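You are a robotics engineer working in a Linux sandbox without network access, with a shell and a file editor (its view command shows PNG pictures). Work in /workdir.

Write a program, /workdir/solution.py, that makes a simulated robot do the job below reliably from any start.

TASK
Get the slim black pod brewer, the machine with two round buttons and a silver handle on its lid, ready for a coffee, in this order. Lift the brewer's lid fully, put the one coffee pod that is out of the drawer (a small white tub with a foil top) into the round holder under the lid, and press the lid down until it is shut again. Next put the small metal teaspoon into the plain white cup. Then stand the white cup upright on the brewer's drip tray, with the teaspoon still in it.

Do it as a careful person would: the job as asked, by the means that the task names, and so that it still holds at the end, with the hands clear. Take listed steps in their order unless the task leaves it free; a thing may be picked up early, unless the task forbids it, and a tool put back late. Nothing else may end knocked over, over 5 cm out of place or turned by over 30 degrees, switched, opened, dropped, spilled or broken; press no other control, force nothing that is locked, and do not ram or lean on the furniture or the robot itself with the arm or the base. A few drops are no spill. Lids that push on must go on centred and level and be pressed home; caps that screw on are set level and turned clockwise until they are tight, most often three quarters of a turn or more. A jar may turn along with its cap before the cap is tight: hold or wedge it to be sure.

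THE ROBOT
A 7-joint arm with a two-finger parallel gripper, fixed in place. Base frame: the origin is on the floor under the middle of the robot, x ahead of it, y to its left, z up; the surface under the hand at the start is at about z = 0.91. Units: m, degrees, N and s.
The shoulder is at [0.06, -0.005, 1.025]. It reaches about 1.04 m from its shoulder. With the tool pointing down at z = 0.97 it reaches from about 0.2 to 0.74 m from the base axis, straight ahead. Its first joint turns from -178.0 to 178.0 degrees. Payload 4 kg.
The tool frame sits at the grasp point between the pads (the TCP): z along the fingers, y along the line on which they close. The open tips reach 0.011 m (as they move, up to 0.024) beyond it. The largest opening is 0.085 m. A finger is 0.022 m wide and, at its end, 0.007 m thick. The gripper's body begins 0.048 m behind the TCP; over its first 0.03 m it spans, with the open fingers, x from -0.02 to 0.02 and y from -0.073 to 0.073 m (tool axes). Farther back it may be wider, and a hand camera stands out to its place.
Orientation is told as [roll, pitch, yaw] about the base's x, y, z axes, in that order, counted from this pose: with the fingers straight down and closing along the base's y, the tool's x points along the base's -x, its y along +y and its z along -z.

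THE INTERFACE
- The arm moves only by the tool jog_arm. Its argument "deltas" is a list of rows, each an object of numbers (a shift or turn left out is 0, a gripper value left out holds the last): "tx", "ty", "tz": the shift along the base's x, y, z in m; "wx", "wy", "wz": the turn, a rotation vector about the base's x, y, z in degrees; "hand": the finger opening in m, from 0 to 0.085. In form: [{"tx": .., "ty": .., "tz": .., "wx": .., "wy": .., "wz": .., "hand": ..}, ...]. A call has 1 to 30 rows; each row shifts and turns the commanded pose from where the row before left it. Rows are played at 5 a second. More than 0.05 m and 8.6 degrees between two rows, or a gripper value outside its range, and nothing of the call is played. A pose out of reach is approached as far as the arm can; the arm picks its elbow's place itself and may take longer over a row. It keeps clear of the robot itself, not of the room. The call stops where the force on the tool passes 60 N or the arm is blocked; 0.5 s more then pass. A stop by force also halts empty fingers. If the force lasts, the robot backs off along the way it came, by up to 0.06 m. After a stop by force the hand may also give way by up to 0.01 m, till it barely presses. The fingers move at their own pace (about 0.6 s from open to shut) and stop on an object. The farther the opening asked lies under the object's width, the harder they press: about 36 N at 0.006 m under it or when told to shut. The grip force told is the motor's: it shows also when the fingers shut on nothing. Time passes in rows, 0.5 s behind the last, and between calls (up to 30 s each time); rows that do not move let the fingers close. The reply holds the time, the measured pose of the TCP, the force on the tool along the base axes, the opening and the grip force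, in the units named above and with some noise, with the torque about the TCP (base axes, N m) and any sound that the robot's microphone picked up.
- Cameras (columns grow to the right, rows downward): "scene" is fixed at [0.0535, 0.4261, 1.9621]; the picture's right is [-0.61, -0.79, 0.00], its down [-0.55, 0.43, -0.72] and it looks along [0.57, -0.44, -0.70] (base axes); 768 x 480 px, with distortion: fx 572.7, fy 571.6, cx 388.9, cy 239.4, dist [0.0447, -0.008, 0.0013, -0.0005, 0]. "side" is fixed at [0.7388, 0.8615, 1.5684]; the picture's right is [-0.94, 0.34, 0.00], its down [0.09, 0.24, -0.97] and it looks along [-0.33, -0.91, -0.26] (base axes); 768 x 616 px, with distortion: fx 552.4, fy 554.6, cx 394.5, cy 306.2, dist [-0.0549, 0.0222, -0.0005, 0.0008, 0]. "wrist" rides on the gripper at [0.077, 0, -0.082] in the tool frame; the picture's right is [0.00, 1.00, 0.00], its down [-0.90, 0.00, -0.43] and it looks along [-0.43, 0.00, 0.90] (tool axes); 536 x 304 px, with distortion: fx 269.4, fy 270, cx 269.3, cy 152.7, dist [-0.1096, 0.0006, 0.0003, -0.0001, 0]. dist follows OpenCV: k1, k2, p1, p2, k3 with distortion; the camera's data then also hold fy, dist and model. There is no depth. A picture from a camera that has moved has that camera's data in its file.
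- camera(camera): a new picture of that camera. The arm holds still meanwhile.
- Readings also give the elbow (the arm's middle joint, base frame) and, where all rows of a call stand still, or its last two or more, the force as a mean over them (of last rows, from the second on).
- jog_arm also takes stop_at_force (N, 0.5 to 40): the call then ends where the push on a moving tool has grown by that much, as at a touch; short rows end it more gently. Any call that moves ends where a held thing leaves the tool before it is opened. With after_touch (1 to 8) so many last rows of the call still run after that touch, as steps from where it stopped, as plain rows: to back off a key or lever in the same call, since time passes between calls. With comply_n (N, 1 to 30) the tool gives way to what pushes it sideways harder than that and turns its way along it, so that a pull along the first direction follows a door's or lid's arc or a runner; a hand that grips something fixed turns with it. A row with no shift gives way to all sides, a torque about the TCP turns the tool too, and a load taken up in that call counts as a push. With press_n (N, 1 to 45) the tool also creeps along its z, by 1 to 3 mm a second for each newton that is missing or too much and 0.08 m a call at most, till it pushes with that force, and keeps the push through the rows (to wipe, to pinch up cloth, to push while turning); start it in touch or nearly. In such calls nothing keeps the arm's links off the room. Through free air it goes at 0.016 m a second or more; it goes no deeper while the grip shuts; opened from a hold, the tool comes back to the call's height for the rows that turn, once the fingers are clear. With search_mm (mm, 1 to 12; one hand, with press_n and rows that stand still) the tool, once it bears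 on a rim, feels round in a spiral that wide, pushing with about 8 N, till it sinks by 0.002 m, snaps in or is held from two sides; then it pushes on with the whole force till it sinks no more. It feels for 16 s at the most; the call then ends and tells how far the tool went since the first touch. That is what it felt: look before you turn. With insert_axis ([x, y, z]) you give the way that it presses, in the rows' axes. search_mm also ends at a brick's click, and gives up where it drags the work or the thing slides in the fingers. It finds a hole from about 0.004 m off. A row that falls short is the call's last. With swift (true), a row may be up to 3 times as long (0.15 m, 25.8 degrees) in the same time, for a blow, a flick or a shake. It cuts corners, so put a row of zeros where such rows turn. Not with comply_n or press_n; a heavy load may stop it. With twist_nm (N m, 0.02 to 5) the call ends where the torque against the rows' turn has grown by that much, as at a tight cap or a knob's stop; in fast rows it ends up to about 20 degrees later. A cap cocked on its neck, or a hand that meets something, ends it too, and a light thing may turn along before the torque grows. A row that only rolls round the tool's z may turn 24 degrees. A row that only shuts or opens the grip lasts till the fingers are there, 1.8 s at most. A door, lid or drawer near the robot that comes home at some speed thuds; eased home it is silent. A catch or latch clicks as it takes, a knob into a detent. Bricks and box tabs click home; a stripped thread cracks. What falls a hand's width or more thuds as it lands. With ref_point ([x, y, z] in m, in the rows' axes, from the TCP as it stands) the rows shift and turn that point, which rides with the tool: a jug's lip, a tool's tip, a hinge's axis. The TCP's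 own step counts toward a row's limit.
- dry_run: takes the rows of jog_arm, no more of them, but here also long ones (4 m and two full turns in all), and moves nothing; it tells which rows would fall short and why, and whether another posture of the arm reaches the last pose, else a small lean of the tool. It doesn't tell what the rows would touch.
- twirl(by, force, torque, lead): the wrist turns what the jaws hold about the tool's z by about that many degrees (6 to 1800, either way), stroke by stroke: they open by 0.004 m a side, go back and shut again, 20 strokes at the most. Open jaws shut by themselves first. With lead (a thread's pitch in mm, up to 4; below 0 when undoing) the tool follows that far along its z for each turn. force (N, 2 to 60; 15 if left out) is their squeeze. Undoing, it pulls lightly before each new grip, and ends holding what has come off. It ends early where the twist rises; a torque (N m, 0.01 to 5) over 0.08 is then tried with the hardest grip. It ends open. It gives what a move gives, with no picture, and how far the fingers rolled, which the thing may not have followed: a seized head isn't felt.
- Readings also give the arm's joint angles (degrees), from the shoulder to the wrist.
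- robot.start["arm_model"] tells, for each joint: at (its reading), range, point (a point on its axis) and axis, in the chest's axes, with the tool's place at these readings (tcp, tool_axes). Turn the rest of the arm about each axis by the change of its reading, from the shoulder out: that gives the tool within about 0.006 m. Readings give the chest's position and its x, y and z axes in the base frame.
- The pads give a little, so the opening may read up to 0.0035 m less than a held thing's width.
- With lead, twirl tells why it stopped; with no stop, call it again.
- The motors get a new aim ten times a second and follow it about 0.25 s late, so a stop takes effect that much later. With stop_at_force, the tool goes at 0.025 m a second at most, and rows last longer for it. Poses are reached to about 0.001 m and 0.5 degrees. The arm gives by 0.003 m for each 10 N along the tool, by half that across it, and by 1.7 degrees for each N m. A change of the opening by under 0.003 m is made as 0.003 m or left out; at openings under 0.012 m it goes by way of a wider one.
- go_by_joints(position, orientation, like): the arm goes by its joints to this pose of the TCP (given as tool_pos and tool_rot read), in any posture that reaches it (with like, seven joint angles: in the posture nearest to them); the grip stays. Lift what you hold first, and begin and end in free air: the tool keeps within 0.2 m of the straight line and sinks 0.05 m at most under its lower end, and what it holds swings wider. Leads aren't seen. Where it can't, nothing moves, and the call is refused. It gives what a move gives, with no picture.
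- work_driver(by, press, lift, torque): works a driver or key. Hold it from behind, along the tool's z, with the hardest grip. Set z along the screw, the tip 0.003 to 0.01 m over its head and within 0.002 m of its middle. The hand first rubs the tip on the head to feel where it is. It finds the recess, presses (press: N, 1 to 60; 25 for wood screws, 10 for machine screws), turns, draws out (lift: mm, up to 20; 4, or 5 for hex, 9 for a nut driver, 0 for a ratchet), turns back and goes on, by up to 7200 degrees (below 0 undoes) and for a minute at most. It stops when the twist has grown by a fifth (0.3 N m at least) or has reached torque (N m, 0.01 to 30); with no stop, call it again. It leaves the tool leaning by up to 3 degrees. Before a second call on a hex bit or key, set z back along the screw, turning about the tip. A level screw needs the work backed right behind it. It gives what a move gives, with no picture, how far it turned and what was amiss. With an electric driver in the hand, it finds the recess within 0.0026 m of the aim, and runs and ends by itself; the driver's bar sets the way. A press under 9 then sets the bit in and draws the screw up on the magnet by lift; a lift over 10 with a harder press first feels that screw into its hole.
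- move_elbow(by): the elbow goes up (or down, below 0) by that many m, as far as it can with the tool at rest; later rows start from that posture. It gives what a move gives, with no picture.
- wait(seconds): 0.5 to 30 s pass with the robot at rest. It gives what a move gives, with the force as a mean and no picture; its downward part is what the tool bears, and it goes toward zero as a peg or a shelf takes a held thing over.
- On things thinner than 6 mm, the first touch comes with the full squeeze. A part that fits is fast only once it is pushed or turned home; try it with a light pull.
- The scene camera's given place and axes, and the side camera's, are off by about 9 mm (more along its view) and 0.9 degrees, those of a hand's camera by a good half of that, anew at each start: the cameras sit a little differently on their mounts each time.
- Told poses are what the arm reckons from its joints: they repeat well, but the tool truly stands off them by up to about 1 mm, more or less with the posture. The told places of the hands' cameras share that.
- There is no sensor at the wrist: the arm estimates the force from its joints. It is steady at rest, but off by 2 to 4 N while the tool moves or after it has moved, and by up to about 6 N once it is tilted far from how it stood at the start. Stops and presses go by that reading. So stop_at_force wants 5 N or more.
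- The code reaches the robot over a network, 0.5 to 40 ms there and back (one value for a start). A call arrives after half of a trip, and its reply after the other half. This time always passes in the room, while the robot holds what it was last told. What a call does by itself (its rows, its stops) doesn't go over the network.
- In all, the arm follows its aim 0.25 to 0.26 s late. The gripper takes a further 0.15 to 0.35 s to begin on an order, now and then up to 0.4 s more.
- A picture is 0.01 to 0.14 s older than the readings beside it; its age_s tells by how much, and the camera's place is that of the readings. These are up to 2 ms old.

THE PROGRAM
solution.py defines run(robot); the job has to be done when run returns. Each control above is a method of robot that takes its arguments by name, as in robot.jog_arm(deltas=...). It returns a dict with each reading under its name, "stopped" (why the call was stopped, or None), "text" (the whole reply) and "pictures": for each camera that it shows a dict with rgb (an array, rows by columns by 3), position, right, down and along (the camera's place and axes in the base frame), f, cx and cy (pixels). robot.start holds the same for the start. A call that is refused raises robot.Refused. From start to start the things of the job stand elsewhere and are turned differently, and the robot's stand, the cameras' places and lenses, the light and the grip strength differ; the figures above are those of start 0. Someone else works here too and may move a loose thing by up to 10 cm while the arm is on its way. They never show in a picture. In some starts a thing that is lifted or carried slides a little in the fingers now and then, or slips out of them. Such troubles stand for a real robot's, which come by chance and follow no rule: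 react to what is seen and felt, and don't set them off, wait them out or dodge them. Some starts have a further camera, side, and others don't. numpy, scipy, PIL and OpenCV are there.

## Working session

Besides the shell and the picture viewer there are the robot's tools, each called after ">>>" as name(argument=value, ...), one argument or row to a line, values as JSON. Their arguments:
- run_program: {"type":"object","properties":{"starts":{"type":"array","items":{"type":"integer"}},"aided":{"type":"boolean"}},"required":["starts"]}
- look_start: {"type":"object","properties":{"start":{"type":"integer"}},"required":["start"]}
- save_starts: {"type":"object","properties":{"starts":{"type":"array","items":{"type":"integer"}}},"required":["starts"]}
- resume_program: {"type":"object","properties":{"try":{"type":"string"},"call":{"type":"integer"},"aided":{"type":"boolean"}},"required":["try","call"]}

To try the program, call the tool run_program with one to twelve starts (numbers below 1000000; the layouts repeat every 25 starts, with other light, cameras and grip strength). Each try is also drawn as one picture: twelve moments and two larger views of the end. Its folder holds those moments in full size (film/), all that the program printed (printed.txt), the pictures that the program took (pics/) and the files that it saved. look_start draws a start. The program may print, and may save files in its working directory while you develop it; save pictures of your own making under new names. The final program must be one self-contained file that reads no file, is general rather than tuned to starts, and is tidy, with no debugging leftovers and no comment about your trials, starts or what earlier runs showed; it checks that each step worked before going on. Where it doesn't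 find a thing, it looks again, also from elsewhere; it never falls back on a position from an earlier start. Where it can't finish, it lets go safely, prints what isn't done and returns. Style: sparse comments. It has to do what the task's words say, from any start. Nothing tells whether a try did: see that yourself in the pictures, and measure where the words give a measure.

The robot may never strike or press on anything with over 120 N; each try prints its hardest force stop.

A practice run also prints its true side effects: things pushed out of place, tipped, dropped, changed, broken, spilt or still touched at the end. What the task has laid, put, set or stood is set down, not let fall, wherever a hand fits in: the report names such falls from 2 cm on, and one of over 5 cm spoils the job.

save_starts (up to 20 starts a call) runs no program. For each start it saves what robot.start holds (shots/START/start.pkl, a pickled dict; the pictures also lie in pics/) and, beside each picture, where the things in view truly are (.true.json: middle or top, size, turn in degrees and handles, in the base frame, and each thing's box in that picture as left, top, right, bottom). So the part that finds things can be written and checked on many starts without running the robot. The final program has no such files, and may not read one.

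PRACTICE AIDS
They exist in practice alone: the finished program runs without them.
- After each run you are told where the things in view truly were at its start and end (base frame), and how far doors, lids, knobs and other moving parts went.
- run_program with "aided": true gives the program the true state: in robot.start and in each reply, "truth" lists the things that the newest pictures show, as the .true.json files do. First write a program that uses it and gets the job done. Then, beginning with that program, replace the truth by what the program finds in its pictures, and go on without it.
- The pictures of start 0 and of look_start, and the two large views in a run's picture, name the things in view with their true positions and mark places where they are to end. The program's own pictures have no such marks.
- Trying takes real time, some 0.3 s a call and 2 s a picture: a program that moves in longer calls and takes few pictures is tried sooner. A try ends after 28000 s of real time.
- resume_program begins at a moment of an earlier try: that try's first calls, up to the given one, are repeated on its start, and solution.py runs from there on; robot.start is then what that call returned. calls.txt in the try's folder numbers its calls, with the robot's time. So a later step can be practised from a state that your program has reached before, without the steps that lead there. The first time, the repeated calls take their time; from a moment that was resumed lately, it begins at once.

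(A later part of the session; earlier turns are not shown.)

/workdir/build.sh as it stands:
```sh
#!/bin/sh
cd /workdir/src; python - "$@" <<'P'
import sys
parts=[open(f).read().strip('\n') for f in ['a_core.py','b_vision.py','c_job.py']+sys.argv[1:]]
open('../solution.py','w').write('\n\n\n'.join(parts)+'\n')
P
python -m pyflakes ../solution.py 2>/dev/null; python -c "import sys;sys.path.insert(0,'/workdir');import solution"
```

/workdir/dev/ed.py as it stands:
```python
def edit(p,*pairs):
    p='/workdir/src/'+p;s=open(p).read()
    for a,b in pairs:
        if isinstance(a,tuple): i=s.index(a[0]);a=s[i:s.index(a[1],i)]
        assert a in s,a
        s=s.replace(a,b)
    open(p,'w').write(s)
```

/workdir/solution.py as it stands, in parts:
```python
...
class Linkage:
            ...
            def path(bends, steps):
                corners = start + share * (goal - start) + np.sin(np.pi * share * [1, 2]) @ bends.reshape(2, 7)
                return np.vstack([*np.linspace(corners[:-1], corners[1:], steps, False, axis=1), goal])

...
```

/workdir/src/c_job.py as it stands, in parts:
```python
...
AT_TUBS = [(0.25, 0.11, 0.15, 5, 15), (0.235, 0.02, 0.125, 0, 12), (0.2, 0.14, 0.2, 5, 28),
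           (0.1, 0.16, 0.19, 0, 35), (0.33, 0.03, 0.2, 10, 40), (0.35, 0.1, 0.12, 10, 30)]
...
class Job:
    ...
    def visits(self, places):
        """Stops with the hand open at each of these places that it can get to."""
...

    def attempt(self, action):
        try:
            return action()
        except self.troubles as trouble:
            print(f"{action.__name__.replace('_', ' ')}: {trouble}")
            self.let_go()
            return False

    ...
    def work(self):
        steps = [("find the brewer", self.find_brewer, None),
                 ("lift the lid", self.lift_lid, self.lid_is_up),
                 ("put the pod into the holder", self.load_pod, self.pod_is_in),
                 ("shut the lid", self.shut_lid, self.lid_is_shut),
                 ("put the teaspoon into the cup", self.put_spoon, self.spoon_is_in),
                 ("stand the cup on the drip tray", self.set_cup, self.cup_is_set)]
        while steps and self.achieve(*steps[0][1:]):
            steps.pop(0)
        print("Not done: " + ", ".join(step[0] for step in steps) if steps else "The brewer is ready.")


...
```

View /workdir/v/m.png

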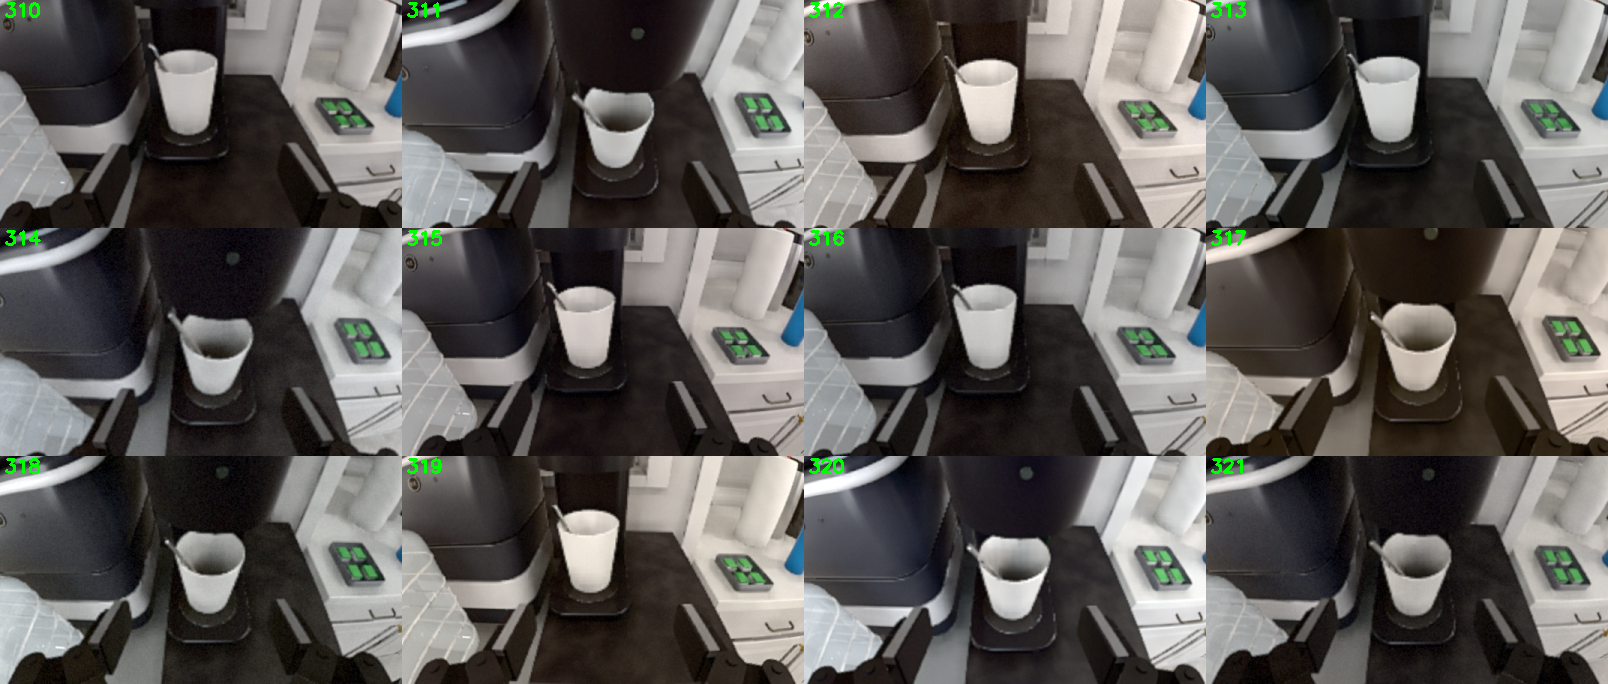

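View /workdir/runs/027_start317/film.png

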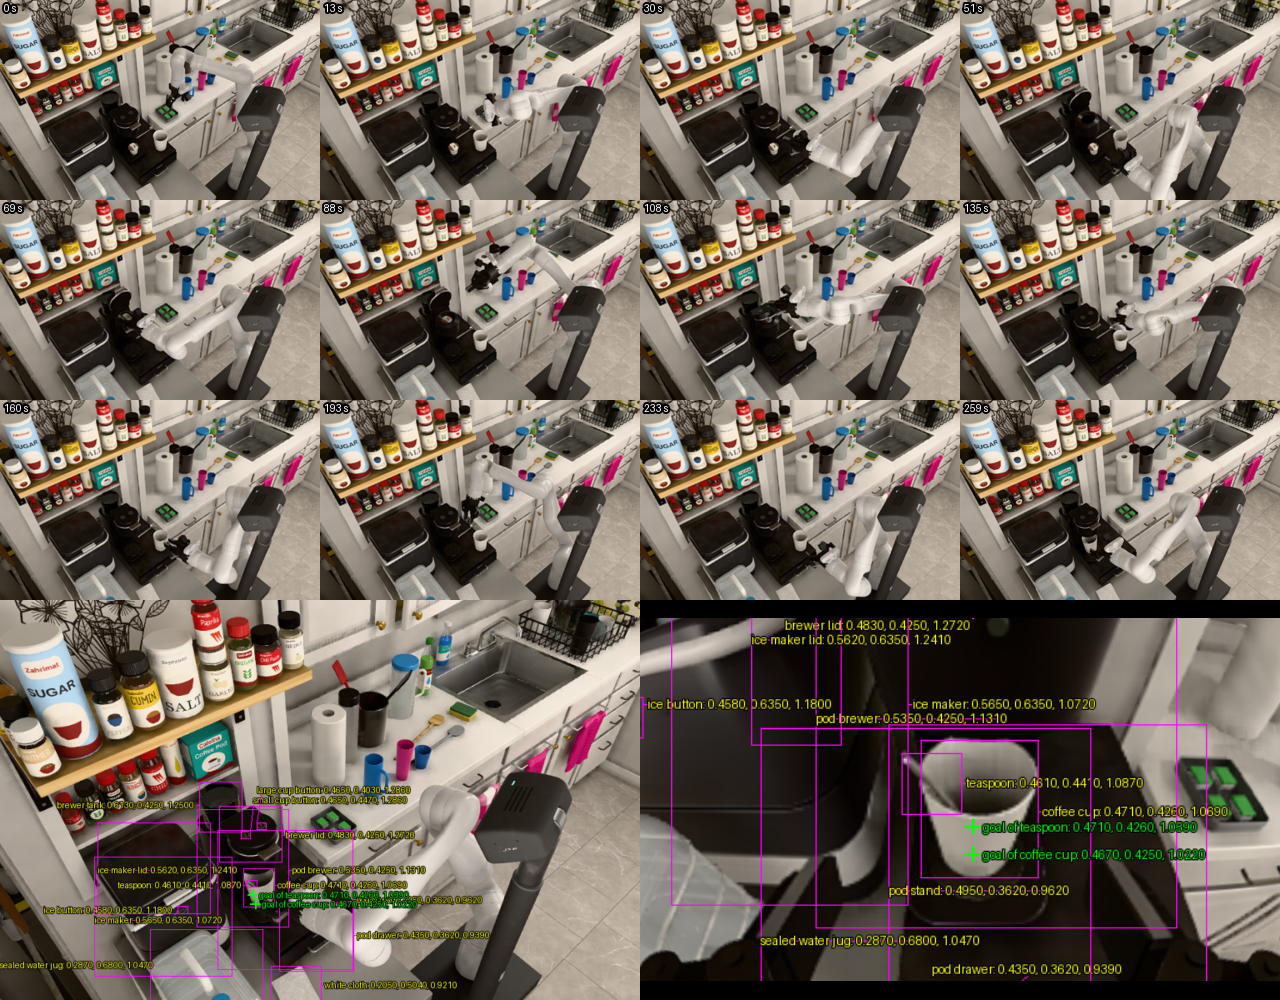

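```bash
cd /workdir && python - <<'P'
import sys; sys.path.insert(0,'/workdir/dev')
from ed import edit
edit('c_job.py',
("""    def attempt(self, action):
""","""    def stand_back(self):
        return any(self.visits(AT_TUBS))

    def attempt(self, action):
"""),
("""self.set_cup, self.cup_is_set)]
""","""self.set_cup, self.cup_is_set),
                 ("move the hand clear", self.stand_back, None)]
"""))
P
./build.sh && awk 'length>120' solution.py; diff dev/solution_v3.py solution.py; cp solution.py dev/solution_v4.py
```

```text
1384a1385,1387
>     def stand_back(self):
>         return any(self.visits(AT_TUBS))
> 
1406c1409,1410
<                  ("stand the cup on the drip tray", self.set_cup, self.cup_is_set)]
---
>                  ("stand the cup on the drip tray", self.set_cup, self.cup_is_set),
>                  ("move the hand clear", self.stand_back, None)]
```

>>> run_program(
  starts=[4325,5126,6227,7353,8404,9555,10606,20757,30858,40909,51010,61111],
)

```text
start 4325: the program ran to its end; ended at 168 s after 102 calls; force stops 0; side effects: none; picture: runs/028_start4325/film.png
truly, at the start (base frame, m): brewer lid middle [0.642, 0.171, 1.272], turned to 0.0 degrees (shut 0.0, open 80.0); dark roast pod middle [0.615, 0.198, 1.043], turned 135.0 degrees; teaspoon middle [0.573, 0.049, 1.007], turned 135.0 degrees; coffee cup middle [0.481, 0.141, 1.053], turned 135.0 degrees; brewer's drip tray top [0.631, 0.182, 1.022], turned 135.0 degrees; dishwasher tablet middle [0.468, -0.154, 0.922], turned 135.0 degrees; dishwasher tablet middle [0.511, -0.197, 0.922], turned 135.0 degrees; dishwasher tablet middle [0.437, -0.185, 0.922], turned 135.0 degrees; tablet tray middle [0.474, -0.191, 0.922], turned 135.0 degrees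; dishwasher tablet middle [0.479, -0.228, 0.922], turned 135.0 degrees; pod stand middle [0.606, 0.118, 0.962], turned -135.0 degrees; pod brewer middle [0.679, 0.134, 1.131], turned -135.0 degrees; blue tumbler middle [0.339, -0.339, 0.992], turned 135.0 degrees; brewer tank middle [0.734, 0.079, 1.25], turned -135.0 degrees; pod drawer middle [0.564, 0.161, 0.939], slid to 0.0 (shut 0.0, open 0.25); large cup button middle [0.614, 0.168, 1.286], slid to -0.0 (shut 0.0, open 0.002)
truly, at the end (base frame, m): brewer lid middle [0.642, 0.171, 1.272], turned to -0.0 degrees (shut 0.0, open 80.0); dark roast pod middle [0.632, 0.18, 1.229], turned 140.0 degrees; brewer top [0.633, 0.18, 1.207], turned -135.0 degrees; teaspoon middle [0.637, 0.197, 1.087], turned 164.0 degrees; coffee cup middle [0.632, 0.18, 1.069], turned 136.0 degrees; brewer's drip tray top [0.631, 0.182, 1.022], turned 135.0 degrees; large cup button middle [0.614, 0.168, 1.286], slid to -0.0 (shut 0.0, open 0.002); small cup button middle [0.645, 0.199, 1.286], slid to -0.0 (shut 0.0, open 0.002); pod drawer middle [0.564, 0.161, 0.939], slid to 0.0 (shut 0.0, open 0.25); pod stand middle [0.606, 0.118, 0.962], turned -135.0 degrees; pod brewer middle [0.679, 0.134, 1.131], turned -135.0 degrees; white cloth middle [0.502, 0.423, 0.921], its own corners [[0.477, 0.528, 0.921], [0.477, 0.527, 0.923], [0.586, 0.363, 0.923], [0.589, 0.364, 0.921]], 58% lying open; brewer tank middle [0.734, 0.079, 1.25], turned -135.0 degrees; ice button middle [0.773, 0.337, 1.18], slid to -0.0 (shut 0.0, open 0.002); sealed water jug middle [0.684, 0.49, 1.047], turned -135.0 degrees; ice maker lid middle [0.846, 0.264, 1.241], turned to -0.0 degrees (shut 0.0, open 85.0)
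truly, parts that move: brewer lid turns from 0 (shut) to 80 (open) degrees: 0 at the start, 0 to 80 on the way, -0 at the end; pod drawer slides from 0 (shut) to 250 (open) mm: 0 at the start, 0 to 0 on the way, 0 at the end; large cup button slides from 0 (shut) to 2 (open) mm: -0 at the start, -0 to -0 on the way, -0 at the end; small cup button slides from 0 (shut) to 2 (open) mm: -0 at the start, -0 to -0 on the way, -0 at the end; ice button slides from 0 (shut) to 2 (open) mm: -0 at the start, -0 to -0 on the way, -0 at the end; ice maker lid turns from 0 (shut) to 85 (open) degrees: -0 at the start, -0 to -0 on the way, -0 at the end
The brewer is ready.

start 5126: the program ran to its end; ended at 208 s after 121 calls; force stops 0; side effects: none; picture: runs/028_start5126/film.png
truly, at the start (base frame, m): brewer lid middle [0.571, 0.1, 1.272], turned to 0.0 degrees (shut 0.0, open 80.0); dark roast pod middle [0.544, 0.127, 1.043], turned 135.0 degrees; teaspoon middle [0.502, -0.021, 1.007], turned 135.0 degrees; coffee cup middle [0.41, 0.071, 1.053], turned 135.0 degrees; brewer's drip tray top [0.56, 0.112, 1.022], turned 135.0 degrees; pod brewer middle [0.608, 0.064, 1.131], turned -135.0 degrees; dishwasher tablet middle [0.397, -0.225, 0.922], turned 135.0 degrees; pod stand middle [0.536, 0.048, 0.962], turned -135.0 degrees; dishwasher tablet middle [0.44, -0.267, 0.922], turned 135.0 degrees; tablet tray middle [0.403, -0.262, 0.922], turned 135.0 degrees; brewer tank middle [0.663, 0.008, 1.25], turned -135.0 degrees; dishwasher tablet middle [0.366, -0.256, 0.922], turned 135.0 degrees; dishwasher tablet middle [0.409, -0.298, 0.922], turned 135.0 degrees; large cup button middle [0.543, 0.098, 1.286], slid to -0.0 (shut 0.0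, open 0.002); pod drawer middle [0.493, 0.09, 0.939], slid to 0.0 (shut 0.0, open 0.25); coffee pod box middle [0.727, -0.122, 1.332], turned -135.0 degrees
truly, at the end (base frame, m): brewer lid middle [0.571, 0.1, 1.272], turned to -0.0 degrees (shut 0.0, open 80.0); dark roast pod middle [0.561, 0.109, 1.229], turned 140.0 degrees; brewer top [0.562, 0.11, 1.207], turned -135.0 degrees; teaspoon middle [0.562, 0.127, 1.087], turned 174.0 degrees; coffee cup middle [0.562, 0.109, 1.069], turned 143.0 degrees; brewer's drip tray top [0.56, 0.112, 1.022], turned 135.0 degrees; large cup button middle [0.543, 0.097, 1.286], slid to -0.0 (shut 0.0, open 0.002); small cup button middle [0.574, 0.129, 1.286], slid to -0.0 (shut 0.0, open 0.002); pod drawer middle [0.493, 0.09, 0.939], slid to 0.0 (shut 0.0, open 0.25); pod stand middle [0.536, 0.048, 0.962], turned -135.0 degrees; pod brewer middle [0.608, 0.064, 1.131], turned -135.0 degrees; white cloth middle [0.431, 0.353, 0.921], its own corners [[0.406, 0.457, 0.921], [0.406, 0.456, 0.923], [0.516, 0.292, 0.923], [0.518, 0.293, 0.921]], 58% lying open; brewer tank middle [0.663, 0.008, 1.25], turned -135.0 degrees; ice button middle [0.702, 0.267, 1.18], slid to -0.0 (shut 0.0, open 0.002); sealed water jug middle [0.613, 0.419, 1.047], turned -135.0 degrees; ice maker lid middle [0.776, 0.193, 1.241], turned to -0.0 degrees (shut 0.0, open 85.0)
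truly, parts that move: brewer lid turns from 0 (shut) to 80 (open) degrees: 0 at the start, 0 to 80 on the way, -0 at the end; large cup button slides from 0 (shut) to 2 (open) mm: -0 at the start, -0 to -0 on the way, -0 at the end; pod drawer slides from 0 (shut) to 250 (open) mm: 0 at the start, 0 to 0 on the way, 0 at the end; small cup button slides from 0 (shut) to 2 (open) mm: -0 at the start, -0 to -0 on the way, -0 at the end; ice button slides from 0 (shut) to 2 (open) mm: -0 at the start, -0 to -0 on the way, -0 at the end; ice maker lid turns from 0 (shut) to 85 (open) degrees: -0 at the start, -0 to -0 on the way, -0 at the end
The brewer is ready.

start 6227: the program ran to its end; ended at 199 s after 117 calls; force stops 0; side effects: none; picture: runs/028_start6227/film.png
truly, at the start (base frame, m): brewer lid middle [0.483, 0.425, 1.272], turned to 0.0 degrees (shut 0.0, open 80.0); dark roast pod middle [0.445, 0.425, 1.043], turned -180.0 degrees; teaspoon middle [0.52, 0.29, 1.007], turned -180.0 degrees; coffee cup middle [0.39, 0.29, 1.053], turned 180.0 degrees; brewer's drip tray top [0.467, 0.425, 1.022], turned 180.0 degrees; dishwasher tablet middle [0.59, 0.072, 0.922], turned -180.0 degrees; dishwasher tablet middle [0.59, 0.028, 0.922], turned -180.0 degrees; tablet tray middle [0.62, 0.05, 0.922], turned -180.0 degrees; dishwasher tablet middle [0.65, 0.072, 0.922], turned -180.0 degrees; dishwasher tablet middle [0.65, 0.028, 0.922], turned -180.0 degrees; blue tumbler middle [0.629, -0.15, 0.992], turned 180.0 degrees; pod stand middle [0.495, 0.363, 0.962], turned -90.0 degrees; pod drawer middle [0.435, 0.362, 0.939], slid to 0.0 (shut 0.0, open 0.25); pod brewer middle [0.535, 0.425, 1.131], turned -90.0 degrees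; large cup button middle [0.465, 0.403, 1.286], slid to -0.0 (shut 0.0, open 0.002); brewer tank middle [0.613, 0.425, 1.25], turned -90.0 degrees
truly, at the end (base frame, m): brewer lid middle [0.483, 0.425, 1.272], turned to -0.0 degrees (shut 0.0, open 80.0); dark roast pod middle [0.47, 0.426, 1.229], turned -172.0 degrees; brewer top [0.47, 0.425, 1.207], turned -90.0 degrees; teaspoon middle [0.462, 0.442, 1.087], turned -163.0 degrees; coffee cup middle [0.47, 0.426, 1.069], turned -162.0 degrees; brewer's drip tray top [0.467, 0.425, 1.022], turned 180.0 degrees; large cup button middle [0.465, 0.403, 1.286], slid to -0.0 (shut 0.0, open 0.002); small cup button middle [0.465, 0.447, 1.286], slid to -0.0 (shut 0.0, open 0.002); pod drawer middle [0.435, 0.362, 0.939], slid to 0.0 (shut 0.0, open 0.25); pod stand middle [0.495, 0.363, 0.962], turned -90.0 degrees; pod brewer middle [0.535, 0.425, 1.131], turned -90.0 degrees; white cloth middle [0.205, 0.504, 0.921], its own corners [[0.114, 0.56, 0.921], [0.115, 0.559, 0.923], [0.308, 0.522, 0.923], [0.309, 0.523, 0.921]], 58% lying open; brewer tank middle [0.613, 0.425, 1.25], turned -90.0 degrees; ice button middle [0.458, 0.635, 1.18], slid to -0.0 (shut 0.0, open 0.002); sealed water jug middle [0.287, 0.68, 1.047], turned -90.0 degrees; ice maker lid middle [0.562, 0.635, 1.241], turned to -0.0 degrees (shut 0.0, open 85.0)
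truly, parts that move: brewer lid turns from 0 (shut) to 80 (open) degrees: 0 at the start, 0 to 80 on the way, -0 at the end; pod drawer slides from 0 (shut) to 250 (open) mm: 0 at the start, 0 to 0 on the way, 0 at the end; large cup button slides from 0 (shut) to 2 (open) mm: -0 at the start, -0 to -0 on the way, -0 at the end; small cup button slides from 0 (shut) to 2 (open) mm: -0 at the start, -0 to -0 on the way, -0 at the end; ice button slides from 0 (shut) to 2 (open) mm: -0 at the start, -0 to -0 on the way, -0 at the end; ice maker lid turns from 0 (shut) to 85 (open) degrees: -0 at the start, -0 to -0 on the way, -0 at the end
The brewer is ready.

start 7353: the program ran to its end; ended at 172 s after 104 calls; force stops 0; side effects: none; picture: runs/028_start7353/film.png
truly, at the start (base frame, m): brewer lid middle [0.642, 0.171, 1.272], turned to 0.0 degrees (shut 0.0, open 80.0); dark roast pod middle [0.615, 0.198, 1.043], turned 135.0 degrees; teaspoon middle [0.573, 0.049, 1.007], turned 135.0 degrees; coffee cup middle [0.481, 0.141, 1.053], turned 135.0 degrees; brewer's drip tray top [0.631, 0.182, 1.022], turned 135.0 degrees; dishwasher tablet middle [0.468, -0.154, 0.922], turned 135.0 degrees; dishwasher tablet middle [0.511, -0.197, 0.922], turned 135.0 degrees; dishwasher tablet middle [0.437, -0.185, 0.922], turned 135.0 degrees; tablet tray middle [0.474, -0.191, 0.922], turned 135.0 degrees; dishwasher tablet middle [0.479, -0.228, 0.922], turned 135.0 degrees; pod stand middle [0.606, 0.118, 0.962], turned -135.0 degrees; pod brewer middle [0.679, 0.134, 1.131], turned -135.0 degrees; blue tumbler middle [0.339, -0.339, 0.992], turned 135.0 degrees; brewer tank middle [0.734, 0.079, 1.25], turned -135.0 degrees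; pod drawer middle [0.564, 0.161, 0.939], slid to 0.0 (shut 0.0, open 0.25); large cup button middle [0.614, 0.168, 1.286], slid to -0.0 (shut 0.0, open 0.002)
truly, at the end (base frame, m): brewer lid middle [0.642, 0.172, 1.272], turned to -0.0 degrees (shut 0.0, open 80.0); dark roast pod middle [0.634, 0.18, 1.229], turned 144.0 degrees; brewer top [0.633, 0.181, 1.207], turned -135.0 degrees; teaspoon middle [0.636, 0.198, 1.087], turned 168.0 degrees; coffee cup middle [0.634, 0.181, 1.069], turned 135.0 degrees; brewer's drip tray top [0.631, 0.183, 1.022], turned 135.0 degrees; large cup button middle [0.614, 0.169, 1.286], slid to -0.0 (shut 0.0, open 0.002); small cup button middle [0.645, 0.2, 1.286], slid to -0.0 (shut 0.0, open 0.002); pod drawer middle [0.564, 0.161, 0.939], slid to 0.0 (shut 0.0, open 0.25); pod stand middle [0.606, 0.118, 0.962], turned -135.0 degrees; pod brewer middle [0.679, 0.135, 1.131], turned -135.0 degrees; white cloth middle [0.502, 0.423, 0.921], its own corners [[0.477, 0.528, 0.921], [0.477, 0.527, 0.923], [0.586, 0.363, 0.923], [0.589, 0.364, 0.921]], 58% lying open; brewer tank middle [0.734, 0.079, 1.25], turned -135.0 degrees; ice button middle [0.773, 0.337, 1.18], slid to -0.0 (shut 0.0, open 0.002); sealed water jug middle [0.684, 0.49, 1.047], turned -135.0 degrees; ice maker lid middle [0.846, 0.264, 1.241], turned to -0.0 degrees (shut 0.0, open 85.0)
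truly, parts that move: brewer lid turns from 0 (shut) to 80 (open) degrees: 0 at the start, 0 to 80 on the way, -0 at the end; pod drawer slides from 0 (shut) to 250 (open) mm: 0 at the start, 0 to 0 on the way, 0 at the end; large cup button slides from 0 (shut) to 2 (open) mm: -0 at the start, -0 to -0 on the way, -0 at the end; small cup button slides from 0 (shut) to 2 (open) mm: -0 at the start, -0 to -0 on the way, -0 at the end; ice button slides from 0 (shut) to 2 (open) mm: -0 at the start, -0 to -0 on the way, -0 at the end; ice maker lid turns from 0 (shut) to 85 (open) degrees: -0 at the start, -0 to -0 on the way, -0 at the end
The brewer is ready.

start 8404: the program ran to its end; ended at 203 s after 121 calls; force stops 0; side effects: none; picture: runs/028_start8404/film.png
truly, at the start (base frame, m): brewer lid middle [0.571, 0.1, 1.272], turned to 0.0 degrees (shut 0.0, open 80.0); dark roast pod middle [0.544, 0.127, 1.043], turned 135.0 degrees; teaspoon middle [0.502, -0.021, 1.007], turned 135.0 degrees; coffee cup middle [0.41, 0.071, 1.053], turned 135.0 degrees; brewer's drip tray top [0.56, 0.112, 1.022], turned 135.0 degrees; pod brewer middle [0.608, 0.064, 1.131], turned -135.0 degrees; dishwasher tablet middle [0.397, -0.225, 0.922], turned 135.0 degrees; pod stand middle [0.536, 0.048, 0.962], turned -135.0 degrees; dishwasher tablet middle [0.44, -0.267, 0.922], turned 135.0 degrees; tablet tray middle [0.403, -0.262, 0.922], turned 135.0 degrees; brewer tank middle [0.663, 0.008, 1.25], turned -135.0 degrees; dishwasher tablet middle [0.366, -0.256, 0.922], turned 135.0 degrees; dishwasher tablet middle [0.409, -0.298, 0.922], turned 135.0 degrees; large cup button middle [0.543, 0.098, 1.286], slid to -0.0 (shut 0.0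, open 0.002); pod drawer middle [0.493, 0.09, 0.939], slid to 0.0 (shut 0.0, open 0.25); decaf pod middle [0.397, 0.086, 0.95], turned -145.0 degrees
truly, at the end (base frame, m): brewer lid middle [0.571, 0.1, 1.272], turned to -0.0 degrees (shut 0.0, open 80.0); dark roast pod middle [0.561, 0.11, 1.229], turned 147.0 degrees; brewer top [0.562, 0.11, 1.207], turned -135.0 degrees; teaspoon middle [0.567, 0.127, 1.088], turned -179.0 degrees; coffee cup middle [0.564, 0.109, 1.069], turned 153.0 degrees; brewer's drip tray top [0.56, 0.112, 1.022], turned 135.0 degrees; decaf pod middle [0.397, 0.086, 0.95], turned -145.0 degrees; hazelnut pod middle [0.447, 0.136, 0.95], turned 175.0 degrees; large cup button middle [0.543, 0.098, 1.286], slid to -0.0 (shut 0.0, open 0.002); small cup button middle [0.574, 0.129, 1.286], slid to -0.0 (shut 0.0, open 0.002); pod drawer middle [0.493, 0.09, 0.939], slid to 0.0 (shut 0.0, open 0.25); pod stand middle [0.536, 0.048, 0.962], turned -135.0 degrees; pod brewer middle [0.608, 0.064, 1.131], turned -135.0 degrees; white cloth middle [0.431, 0.353, 0.921], its own corners [[0.406, 0.457, 0.921], [0.406, 0.456, 0.923], [0.516, 0.292, 0.923], [0.518, 0.293, 0.921]], 58% lying open; brewer tank middle [0.663, 0.008, 1.25], turned -135.0 degrees; ice button middle [0.702, 0.267, 1.18], slid to -0.0 (shut 0.0, open 0.002)
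truly, parts that move: brewer lid turns from 0 (shut) to 80 (open) degrees: 0 at the start, 0 to 80 on the way, -0 at the end; large cup button slides from 0 (shut) to 2 (open) mm: -0 at the start, -0 to -0 on the way, -0 at the end; pod drawer slides from 0 (shut) to 250 (open) mm: 0 at the start, 0 to 0 on the way, 0 at the end; small cup button slides from 0 (shut) to 2 (open) mm: -0 at the start, -0 to -0 on the way, -0 at the end; ice button slides from 0 (shut) to 2 (open) mm: -0 at the start, -0 to -0 on the way, -0 at the end; ice maker lid turns from 0 (shut) to 85 (open) degrees: -0 at the start, -0 to -0 on the way, -0 at the end
The brewer is ready.

start 9555: the program ran to its end; ended at 209 s after 120 calls; force stops 0; side effects: none; picture: runs/028_start9555/film.png
truly, at the start (base frame, m): brewer lid middle [0.483, 0.425, 1.272], turned to 0.0 degrees (shut 0.0, open 80.0); dark roast pod middle [0.445, 0.425, 1.043], turned -180.0 degrees; teaspoon middle [0.52, 0.29, 1.007], turned -180.0 degrees; coffee cup middle [0.39, 0.29, 1.053], turned 180.0 degrees; brewer's drip tray top [0.467, 0.425, 1.022], turned 180.0 degrees; dishwasher tablet middle [0.59, 0.072, 0.922], turned -180.0 degrees; dishwasher tablet middle [0.59, 0.028, 0.922], turned -180.0 degrees; tablet tray middle [0.62, 0.05, 0.922], turned -180.0 degrees; dishwasher tablet middle [0.65, 0.072, 0.922], turned -180.0 degrees; dishwasher tablet middle [0.65, 0.028, 0.922], turned -180.0 degrees; decaf pod middle [0.37, 0.292, 0.95], turned -100.0 degrees; blue tumbler middle [0.629, -0.15, 0.992], turned 180.0 degrees; pod stand middle [0.495, 0.363, 0.962], turned -90.0 degrees; pod drawer middle [0.435, 0.362, 0.939], slid to 0.0 (shut 0.0, open 0.25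); pod brewer middle [0.535, 0.425, 1.131], turned -90.0 degrees; hazelnut pod middle [0.37, 0.362, 0.95], turned -140.0 degrees
truly, at the end (base frame, m): brewer lid middle [0.483, 0.425, 1.272], turned to -0.0 degrees (shut 0.0, open 80.0); dark roast pod middle [0.47, 0.424, 1.229], turned -175.0 degrees; brewer top [0.47, 0.425, 1.207], turned -90.0 degrees; teaspoon middle [0.469, 0.444, 1.088], turned -169.0 degrees; coffee cup middle [0.471, 0.426, 1.069], turned -162.0 degrees; brewer's drip tray top [0.467, 0.425, 1.022], turned -180.0 degrees; decaf pod middle [0.37, 0.292, 0.95], turned -100.0 degrees; hazelnut pod middle [0.37, 0.362, 0.95], turned -140.0 degrees; large cup button middle [0.465, 0.403, 1.286], slid to -0.0 (shut 0.0, open 0.002); small cup button middle [0.465, 0.447, 1.286], slid to -0.0 (shut 0.0, open 0.002); pod drawer middle [0.435, 0.362, 0.939], slid to 0.0 (shut 0.0, open 0.25); dark roast pod middle [0.438, 0.432, 0.95], turned -60.0 degrees; pod stand middle [0.495, 0.362, 0.962], turned -90.0 degrees; pod brewer middle [0.535, 0.425, 1.131], turned -90.0 degrees; white cloth middle [0.205, 0.504, 0.921], its own corners [[0.114, 0.56, 0.921], [0.115, 0.559, 0.923], [0.308, 0.522, 0.923], [0.309, 0.523, 0.921]], 58% lying open; brewer tank middle [0.613, 0.425, 1.25], turned -90.0 degrees
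truly, parts that move: brewer lid turns from 0 (shut) to 80 (open) degrees: 0 at the start, 0 to 80 on the way, -0 at the end; pod drawer slides from 0 (shut) to 250 (open) mm: 0 at the start, 0 to 0 on the way, 0 at the end; large cup button slides from 0 (shut) to 2 (open) mm: -0 at the start, -0 to -0 on the way, -0 at the end; small cup button slides from 0 (shut) to 2 (open) mm: -0 at the start, -0 to -0 on the way, -0 at the end; ice button slides from 0 (shut) to 2 (open) mm: -0 at the start, -0 to -0 on the way, -0 at the end; ice maker lid turns from 0 (shut) to 85 (open) degrees: -0 at the start, -0 to -0 on the way, -0 at the end
The brewer is ready.

start 10606: the program ran to its end; ended at 161 s after 100 calls; force stops 0; side effects: none; picture: runs/028_start10606/film.png
truly, at the start (base frame, m): brewer lid middle [0.642, 0.171, 1.272], turned to 0.0 degrees (shut 0.0, open 80.0); dark roast pod middle [0.615, 0.198, 1.043], turned 135.0 degrees; teaspoon middle [0.573, 0.049, 1.007], turned 135.0 degrees; coffee cup middle [0.481, 0.141, 1.053], turned 135.0 degrees; brewer's drip tray top [0.631, 0.182, 1.022], turned 135.0 degrees; dishwasher tablet middle [0.468, -0.154, 0.922], turned 135.0 degrees; dishwasher tablet middle [0.511, -0.197, 0.922], turned 135.0 degrees; dishwasher tablet middle [0.437, -0.185, 0.922], turned 135.0 degrees; tablet tray middle [0.474, -0.191, 0.922], turned 135.0 degrees; dishwasher tablet middle [0.479, -0.228, 0.922], turned 135.0 degrees; pod stand middle [0.606, 0.118, 0.962], turned -135.0 degrees; pod brewer middle [0.679, 0.134, 1.131], turned -135.0 degrees; blue tumbler middle [0.339, -0.339, 0.992], turned 135.0 degrees; brewer tank middle [0.734, 0.079, 1.25], turned -135.0 degrees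; pod drawer middle [0.564, 0.161, 0.939], slid to 0.0 (shut 0.0, open 0.25); large cup button middle [0.614, 0.168, 1.286], slid to -0.0 (shut 0.0, open 0.002)
truly, at the end (base frame, m): brewer lid middle [0.642, 0.171, 1.272], turned to -0.0 degrees (shut 0.0, open 80.0); dark roast pod middle [0.631, 0.181, 1.229], turned 138.0 degrees; brewer top [0.633, 0.18, 1.207], turned -135.0 degrees; teaspoon middle [0.633, 0.197, 1.087], turned 172.0 degrees; coffee cup middle [0.634, 0.18, 1.069], turned 135.0 degrees; brewer's drip tray top [0.631, 0.182, 1.022], turned 135.0 degrees; large cup button middle [0.614, 0.168, 1.286], slid to -0.0 (shut 0.0, open 0.002); small cup button middle [0.645, 0.199, 1.286], slid to -0.0 (shut 0.0, open 0.002); pod drawer middle [0.564, 0.161, 0.939], slid to 0.0 (shut 0.0, open 0.25); pod stand middle [0.606, 0.118, 0.962], turned -135.0 degrees; pod brewer middle [0.679, 0.134, 1.131], turned -135.0 degrees; white cloth middle [0.502, 0.423, 0.921], its own corners [[0.477, 0.528, 0.921], [0.477, 0.527, 0.923], [0.586, 0.363, 0.923], [0.589, 0.364, 0.921]], 58% lying open; brewer tank middle [0.734, 0.079, 1.25], turned -135.0 degrees; ice button middle [0.773, 0.337, 1.18], slid to -0.0 (shut 0.0, open 0.002); sealed water jug middle [0.684, 0.49, 1.047], turned -135.0 degrees; ice maker lid middle [0.846, 0.264, 1.241], turned to -0.0 degrees (shut 0.0, open 85.0)
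truly, parts that move: brewer lid turns from 0 (shut) to 80 (open) degrees: 0 at the start, 0 to 80 on the way, -0 at the end; pod drawer slides from 0 (shut) to 250 (open) mm: 0 at the start, 0 to 0 on the way, 0 at the end; large cup button slides from 0 (shut) to 2 (open) mm: -0 at the start, -0 to -0 on the way, -0 at the end; small cup button slides from 0 (shut) to 2 (open) mm: -0 at the start, -0 to -0 on the way, -0 at the end; ice button slides from 0 (shut) to 2 (open) mm: -0 at the start, -0 to -0 on the way, -0 at the end; ice maker lid turns from 0 (shut) to 85 (open) degrees: -0 at the start, -0 to -0 on the way, -0 at the end
The brewer is ready.

start 20757: the program ran to its end; ended at 206 s after 121 calls; force stops 0; side effects: none; picture: runs/028_start20757/film.png
truly, at the start (base frame, m): brewer lid middle [0.571, 0.1, 1.272], turned to 0.0 degrees (shut 0.0, open 80.0); dark roast pod middle [0.544, 0.127, 1.043], turned 135.0 degrees; teaspoon middle [0.502, -0.021, 1.007], turned 135.0 degrees; coffee cup middle [0.41, 0.071, 1.053], turned 135.0 degrees; brewer's drip tray top [0.56, 0.112, 1.022], turned 135.0 degrees; pod brewer middle [0.608, 0.064, 1.131], turned -135.0 degrees; dishwasher tablet middle [0.397, -0.225, 0.922], turned 135.0 degrees; pod stand middle [0.536, 0.048, 0.962], turned -135.0 degrees; dishwasher tablet middle [0.44, -0.267, 0.922], turned 135.0 degrees; tablet tray middle [0.403, -0.262, 0.922], turned 135.0 degrees; brewer tank middle [0.663, 0.008, 1.25], turned -135.0 degrees; dishwasher tablet middle [0.366, -0.256, 0.922], turned 135.0 degrees; dishwasher tablet middle [0.409, -0.298, 0.922], turned 135.0 degrees; large cup button middle [0.543, 0.098, 1.286], slid to -0.0 (shut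 0.0, open 0.002); pod drawer middle [0.493, 0.09, 0.939], slid to 0.0 (shut 0.0, open 0.25); coffee pod box middle [0.727, -0.122, 1.332], turned -135.0 degrees
truly, at the end (base frame, m): brewer lid middle [0.571, 0.1, 1.272], turned to -0.0 degrees (shut 0.0, open 80.0); dark roast pod middle [0.563, 0.109, 1.229], turned 142.0 degrees; brewer top [0.562, 0.109, 1.207], turned -135.0 degrees; teaspoon middle [0.557, 0.127, 1.088], turned -172.0 degrees; coffee cup middle [0.562, 0.11, 1.069], turned 152.0 degrees; brewer's drip tray top [0.56, 0.112, 1.022], turned 135.0 degrees; large cup button middle [0.543, 0.097, 1.286], slid to -0.0 (shut 0.0, open 0.002); small cup button middle [0.574, 0.129, 1.286], slid to -0.0 (shut 0.0, open 0.002); pod drawer middle [0.493, 0.09, 0.939], slid to 0.0 (shut 0.0, open 0.25); pod stand middle [0.536, 0.048, 0.962], turned -135.0 degrees; pod brewer middle [0.608, 0.064, 1.131], turned -135.0 degrees; white cloth middle [0.431, 0.353, 0.921], its own corners [[0.406, 0.457, 0.921], [0.406, 0.456, 0.923], [0.516, 0.292, 0.923], [0.518, 0.293, 0.921]], 58% lying open; brewer tank middle [0.663, 0.008, 1.25], turned -135.0 degrees; ice button middle [0.702, 0.267, 1.18], slid to -0.0 (shut 0.0, open 0.002); sealed water jug middle [0.613, 0.419, 1.047], turned -135.0 degrees; ice maker lid middle [0.776, 0.193, 1.241], turned to -0.0 degrees (shut 0.0, open 85.0)
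truly, parts that move: brewer lid turns from 0 (shut) to 80 (open) degrees: 0 at the start, 0 to 80 on the way, -0 at the end; large cup button slides from 0 (shut) to 2 (open) mm: -0 at the start, -0 to -0 on the way, -0 at the end; pod drawer slides from 0 (shut) to 250 (open) mm: 0 at the start, 0 to 0 on the way, 0 at the end; small cup button slides from 0 (shut) to 2 (open) mm: -0 at the start, -0 to -0 on the way, -0 at the end; ice button slides from 0 (shut) to 2 (open) mm: -0 at the start, -0 to -0 on the way, -0 at the end; ice maker lid turns from 0 (shut) to 85 (open) degrees: -0 at the start, -0 to -0 on the way, -0 at the end
The brewer is ready.

start 30858: the program ran to its end; ended at 211 s after 118 calls; force stops 0; side effects: none; picture: runs/028_start30858/film.png
truly, at the start (base frame, m): brewer lid middle [0.483, 0.425, 1.272], turned to 0.0 degrees (shut 0.0, open 80.0); dark roast pod middle [0.445, 0.425, 1.043], turned -180.0 degrees; teaspoon middle [0.52, 0.29, 1.007], turned -180.0 degrees; coffee cup middle [0.39, 0.29, 1.053], turned 180.0 degrees; brewer's drip tray top [0.467, 0.425, 1.022], turned 180.0 degrees; dishwasher tablet middle [0.59, 0.072, 0.922], turned -180.0 degrees; dishwasher tablet middle [0.59, 0.028, 0.922], turned -180.0 degrees; tablet tray middle [0.62, 0.05, 0.922], turned -180.0 degrees; dishwasher tablet middle [0.65, 0.072, 0.922], turned -180.0 degrees; dishwasher tablet middle [0.65, 0.028, 0.922], turned -180.0 degrees; decaf pod middle [0.37, 0.292, 0.95], turned -100.0 degrees; blue tumbler middle [0.629, -0.15, 0.992], turned 180.0 degrees; pod stand middle [0.495, 0.363, 0.962], turned -90.0 degrees; pod drawer middle [0.435, 0.362, 0.939], slid to 0.0 (shut 0.0, open 0.25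); pod brewer middle [0.535, 0.425, 1.131], turned -90.0 degrees; hazelnut pod middle [0.37, 0.362, 0.95], turned -140.0 degrees
truly, at the end (base frame, m): brewer lid middle [0.483, 0.426, 1.272], turned to -0.0 degrees (shut 0.0, open 80.0); dark roast pod middle [0.47, 0.426, 1.229], turned -170.0 degrees; brewer top [0.47, 0.426, 1.207], turned -90.0 degrees; teaspoon middle [0.457, 0.436, 1.087], turned -129.0 degrees; coffee cup middle [0.471, 0.426, 1.069], turned -162.0 degrees; brewer's drip tray top [0.467, 0.426, 1.022], turned 180.0 degrees; decaf pod middle [0.37, 0.292, 0.95], turned -100.0 degrees; hazelnut pod middle [0.37, 0.362, 0.95], turned -140.0 degrees; large cup button middle [0.465, 0.404, 1.286], slid to -0.0 (shut 0.0, open 0.002); small cup button middle [0.465, 0.448, 1.286], slid to -0.0 (shut 0.0, open 0.002); pod drawer middle [0.435, 0.362, 0.939], slid to 0.0 (shut 0.0, open 0.25); pod stand middle [0.495, 0.363, 0.962], turned -90.0 degrees; pod brewer middle [0.535, 0.426, 1.131], turned -90.0 degrees; white cloth middle [0.205, 0.504, 0.921], its own corners [[0.114, 0.56, 0.921], [0.115, 0.559, 0.923], [0.308, 0.522, 0.923], [0.309, 0.523, 0.921]], 58% lying open; brewer tank middle [0.613, 0.425, 1.25], turned -90.0 degrees; ice button middle [0.458, 0.635, 1.18], slid to -0.0 (shut 0.0, open 0.002)
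truly, parts that move: brewer lid turns from 0 (shut) to 80 (open) degrees: 0 at the start, 0 to 80 on the way, -0 at the end; pod drawer slides from 0 (shut) to 250 (open) mm: 0 at the start, 0 to 0 on the way, 0 at the end; large cup button slides from 0 (shut) to 2 (open) mm: -0 at the start, -0 to -0 on the way, -0 at the end; small cup button slides from 0 (shut) to 2 (open) mm: -0 at the start, -0 to -0 on the way, -0 at the end; ice button slides from 0 (shut) to 2 (open) mm: -0 at the start, -0 to -0 on the way, -0 at the end; ice maker lid turns from 0 (shut) to 85 (open) degrees: -0 at the start, -0 to -0 on the way, -0 at the end
The brewer is ready.

start 40909: the program ran to its end; ended at 174 s after 102 calls; force stops 0; side effects: none; picture: runs/028_start40909/film.png
truly, at the start (base frame, m): brewer lid middle [0.642, 0.171, 1.272], turned to 0.0 degrees (shut 0.0, open 80.0); dark roast pod middle [0.615, 0.198, 1.043], turned 135.0 degrees; teaspoon middle [0.573, 0.049, 1.007], turned 135.0 degrees; coffee cup middle [0.481, 0.141, 1.053], turned 135.0 degrees; brewer's drip tray top [0.631, 0.182, 1.022], turned 135.0 degrees; dishwasher tablet middle [0.468, -0.154, 0.922], turned 135.0 degrees; dishwasher tablet middle [0.511, -0.197, 0.922], turned 135.0 degrees; dishwasher tablet middle [0.437, -0.185, 0.922], turned 135.0 degrees; tablet tray middle [0.474, -0.191, 0.922], turned 135.0 degrees; dishwasher tablet middle [0.479, -0.228, 0.922], turned 135.0 degrees; pod stand middle [0.606, 0.118, 0.962], turned -135.0 degrees; pod brewer middle [0.679, 0.134, 1.131], turned -135.0 degrees; blue tumbler middle [0.339, -0.339, 0.992], turned 135.0 degrees; brewer tank middle [0.734, 0.079, 1.25], turned -135.0 degrees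; pod drawer middle [0.564, 0.161, 0.939], slid to 0.0 (shut 0.0, open 0.25); large cup button middle [0.614, 0.168, 1.286], slid to -0.0 (shut 0.0, open 0.002)
truly, at the end (base frame, m): brewer lid middle [0.642, 0.171, 1.272], turned to -0.0 degrees (shut 0.0, open 80.0); dark roast pod middle [0.632, 0.18, 1.229], turned 140.0 degrees; brewer top [0.633, 0.18, 1.207], turned -135.0 degrees; teaspoon middle [0.642, 0.199, 1.089], turned 169.0 degrees; coffee cup middle [0.635, 0.179, 1.069], turned 139.0 degrees; brewer's drip tray top [0.631, 0.182, 1.022], turned 135.0 degrees; large cup button middle [0.614, 0.168, 1.286], slid to -0.0 (shut 0.0, open 0.002); small cup button middle [0.645, 0.199, 1.286], slid to -0.0 (shut 0.0, open 0.002); pod drawer middle [0.564, 0.161, 0.939], slid to 0.0 (shut 0.0, open 0.25); pod stand middle [0.606, 0.118, 0.962], turned -135.0 degrees; pod brewer middle [0.679, 0.134, 1.131], turned -135.0 degrees; white cloth middle [0.502, 0.423, 0.921], its own corners [[0.477, 0.528, 0.921], [0.477, 0.527, 0.923], [0.586, 0.363, 0.923], [0.589, 0.364, 0.921]], 58% lying open; brewer tank middle [0.734, 0.079, 1.25], turned -135.0 degrees; ice button middle [0.773, 0.337, 1.18], slid to -0.0 (shut 0.0, open 0.002); sealed water jug middle [0.684, 0.49, 1.047], turned -135.0 degrees; ice maker lid middle [0.846, 0.264, 1.241], turned to -0.0 degrees (shut 0.0, open 85.0)
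truly, parts that move: brewer lid turns from 0 (shut) to 80 (open) degrees: 0 at the start, 0 to 80 on the way, -0 at the end; pod drawer slides from 0 (shut) to 250 (open) mm: 0 at the start, 0 to 0 on the way, 0 at the end; large cup button slides from 0 (shut) to 2 (open) mm: -0 at the start, -0 to -0 on the way, -0 at the end; small cup button slides from 0 (shut) to 2 (open) mm: -0 at the start, -0 to -0 on the way, -0 at the end; ice button slides from 0 (shut) to 2 (open) mm: -0 at the start, -0 to -0 on the way, -0 at the end; ice maker lid turns from 0 (shut) to 85 (open) degrees: -0 at the start, -0 to -0 on the way, -0 at the end
The brewer is ready.

start 51010: the program ran to its end; ended at 219 s after 125 calls; force stops 0; side effects: none; picture: runs/028_start51010/film.png
truly, at the start (base frame, m): brewer lid middle [0.571, 0.1, 1.272], turned to 0.0 degrees (shut 0.0, open 80.0); dark roast pod middle [0.544, 0.127, 1.043], turned 135.0 degrees; teaspoon middle [0.502, -0.021, 1.007], turned 135.0 degrees; coffee cup middle [0.41, 0.071, 1.053], turned 135.0 degrees; brewer's drip tray top [0.56, 0.112, 1.022], turned 135.0 degrees; pod brewer middle [0.608, 0.064, 1.131], turned -135.0 degrees; dishwasher tablet middle [0.397, -0.225, 0.922], turned 135.0 degrees; pod stand middle [0.536, 0.048, 0.962], turned -135.0 degrees; dishwasher tablet middle [0.44, -0.267, 0.922], turned 135.0 degrees; tablet tray middle [0.403, -0.262, 0.922], turned 135.0 degrees; brewer tank middle [0.663, 0.008, 1.25], turned -135.0 degrees; dishwasher tablet middle [0.366, -0.256, 0.922], turned 135.0 degrees; dishwasher tablet middle [0.409, -0.298, 0.922], turned 135.0 degrees; large cup button middle [0.543, 0.098, 1.286], slid to -0.0 (shut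 0.0, open 0.002); pod drawer middle [0.493, 0.09, 0.939], slid to 0.0 (shut 0.0, open 0.25); coffee pod box middle [0.727, -0.122, 1.332], turned -135.0 degrees
truly, at the end (base frame, m): brewer lid middle [0.572, 0.101, 1.272], turned to -0.0 degrees (shut 0.0, open 80.0); dark roast pod middle [0.563, 0.11, 1.229], turned 144.0 degrees; brewer top [0.563, 0.11, 1.207], turned -135.0 degrees; teaspoon middle [0.567, 0.127, 1.087], turned 170.0 degrees; coffee cup middle [0.563, 0.11, 1.069], turned 143.0 degrees; brewer's drip tray top [0.561, 0.112, 1.022], turned 135.0 degrees; large cup button middle [0.544, 0.098, 1.286], slid to -0.0 (shut 0.0, open 0.002); small cup button middle [0.575, 0.129, 1.286], slid to -0.0 (shut 0.0, open 0.002); pod drawer middle [0.493, 0.09, 0.939], slid to 0.0 (shut 0.0, open 0.25); pod stand middle [0.536, 0.048, 0.962], turned -135.0 degrees; pod brewer middle [0.608, 0.064, 1.131], turned -135.0 degrees; white cloth middle [0.431, 0.353, 0.921], its own corners [[0.406, 0.457, 0.921], [0.406, 0.456, 0.923], [0.516, 0.292, 0.923], [0.518, 0.293, 0.921]], 58% lying open; brewer tank middle [0.663, 0.009, 1.25], turned -135.0 degrees; ice button middle [0.702, 0.267, 1.18], slid to -0.0 (shut 0.0, open 0.002); sealed water jug middle [0.613, 0.419, 1.047], turned -135.0 degrees; ice maker lid middle [0.776, 0.193, 1.241], turned to -0.0 degrees (shut 0.0, open 85.0)
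truly, parts that move: brewer lid turns from 0 (shut) to 80 (open) degrees: 0 at the start, 0 to 80 on the way, -0 at the end; large cup button slides from 0 (shut) to 2 (open) mm: -0 at the start, -0 to -0 on the way, -0 at the end; pod drawer slides from 0 (shut) to 250 (open) mm: 0 at the start, 0 to 0 on the way, 0 at the end; small cup button slides from 0 (shut) to 2 (open) mm: -0 at the start, -0 to -0 on the way, -0 at the end; ice button slides from 0 (shut) to 2 (open) mm: -0 at the start, -0 to -0 on the way, -0 at the end; ice maker lid turns from 0 (shut) to 85 (open) degrees: -0 at the start, -0 to -0 on the way, -0 at the end
The brewer is ready.

start 61111: the program ran to its end; ended at 195 s after 115 calls; force stops 0; side effects: none; picture: runs/028_start61111/film.png
truly, at the start (base frame, m): brewer lid middle [0.483, 0.425, 1.272], turned to 0.0 degrees (shut 0.0, open 80.0); dark roast pod middle [0.445, 0.425, 1.043], turned -180.0 degrees; teaspoon middle [0.52, 0.29, 1.007], turned -180.0 degrees; coffee cup middle [0.39, 0.29, 1.053], turned 180.0 degrees; brewer's drip tray top [0.467, 0.425, 1.022], turned 180.0 degrees; dishwasher tablet middle [0.59, 0.072, 0.922], turned -180.0 degrees; dishwasher tablet middle [0.59, 0.028, 0.922], turned -180.0 degrees; tablet tray middle [0.62, 0.05, 0.922], turned -180.0 degrees; dishwasher tablet middle [0.65, 0.072, 0.922], turned -180.0 degrees; dishwasher tablet middle [0.65, 0.028, 0.922], turned -180.0 degrees; decaf pod middle [0.37, 0.292, 0.95], turned -100.0 degrees; blue tumbler middle [0.629, -0.15, 0.992], turned 180.0 degrees; pod stand middle [0.495, 0.363, 0.962], turned -90.0 degrees; pod drawer middle [0.435, 0.362, 0.939], slid to 0.0 (shut 0.0, open 0.25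); pod brewer middle [0.535, 0.425, 1.131], turned -90.0 degrees; hazelnut pod middle [0.37, 0.362, 0.95], turned -140.0 degrees
truly, at the end (base frame, m): brewer lid middle [0.483, 0.425, 1.272], turned to -0.0 degrees (shut 0.0, open 80.0); dark roast pod middle [0.471, 0.424, 1.229], turned -175.0 degrees; brewer top [0.47, 0.424, 1.207], turned -90.0 degrees; teaspoon middle [0.464, 0.441, 1.087], turned -165.0 degrees; coffee cup middle [0.471, 0.425, 1.069], turned -163.0 degrees; brewer's drip tray top [0.467, 0.424, 1.022], turned -180.0 degrees; decaf pod middle [0.37, 0.292, 0.95], turned -100.0 degrees; hazelnut pod middle [0.37, 0.362, 0.95], turned -140.0 degrees; large cup button middle [0.465, 0.402, 1.286], slid to -0.0 (shut 0.0, open 0.002); small cup button middle [0.465, 0.446, 1.286], slid to -0.0 (shut 0.0, open 0.002); pod drawer middle [0.435, 0.362, 0.939], slid to 0.0 (shut 0.0, open 0.25); pod stand middle [0.495, 0.362, 0.962], turned -90.0 degrees; pod brewer middle [0.535, 0.425, 1.131], turned -90.0 degrees; white cloth middle [0.205, 0.504, 0.921], its own corners [[0.114, 0.56, 0.921], [0.115, 0.559, 0.923], [0.308, 0.522, 0.923], [0.309, 0.523, 0.921]], 58% lying open; brewer tank middle [0.613, 0.425, 1.25], turned -90.0 degrees; ice button middle [0.458, 0.635, 1.18], slid to -0.0 (shut 0.0, open 0.002)
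truly, parts that move: brewer lid turns from 0 (shut) to 80 (open) degrees: 0 at the start, 0 to 80 on the way, -0 at the end; pod drawer slides from 0 (shut) to 250 (open) mm: 0 at the start, 0 to 0 on the way, 0 at the end; large cup button slides from 0 (shut) to 2 (open) mm: -0 at the start, -0 to -0 on the way, -0 at the end; small cup button slides from 0 (shut) to 2 (open) mm: -0 at the start, -0 to -0 on the way, -0 at the end; ice button slides from 0 (shut) to 2 (open) mm: -0 at the start, -0 to -0 on the way, -0 at the end; ice maker lid turns from 0 (shut) to 85 (open) degrees: -0 at the start, -0 to -0 on the way, -0 at the end
The brewer is ready.
```

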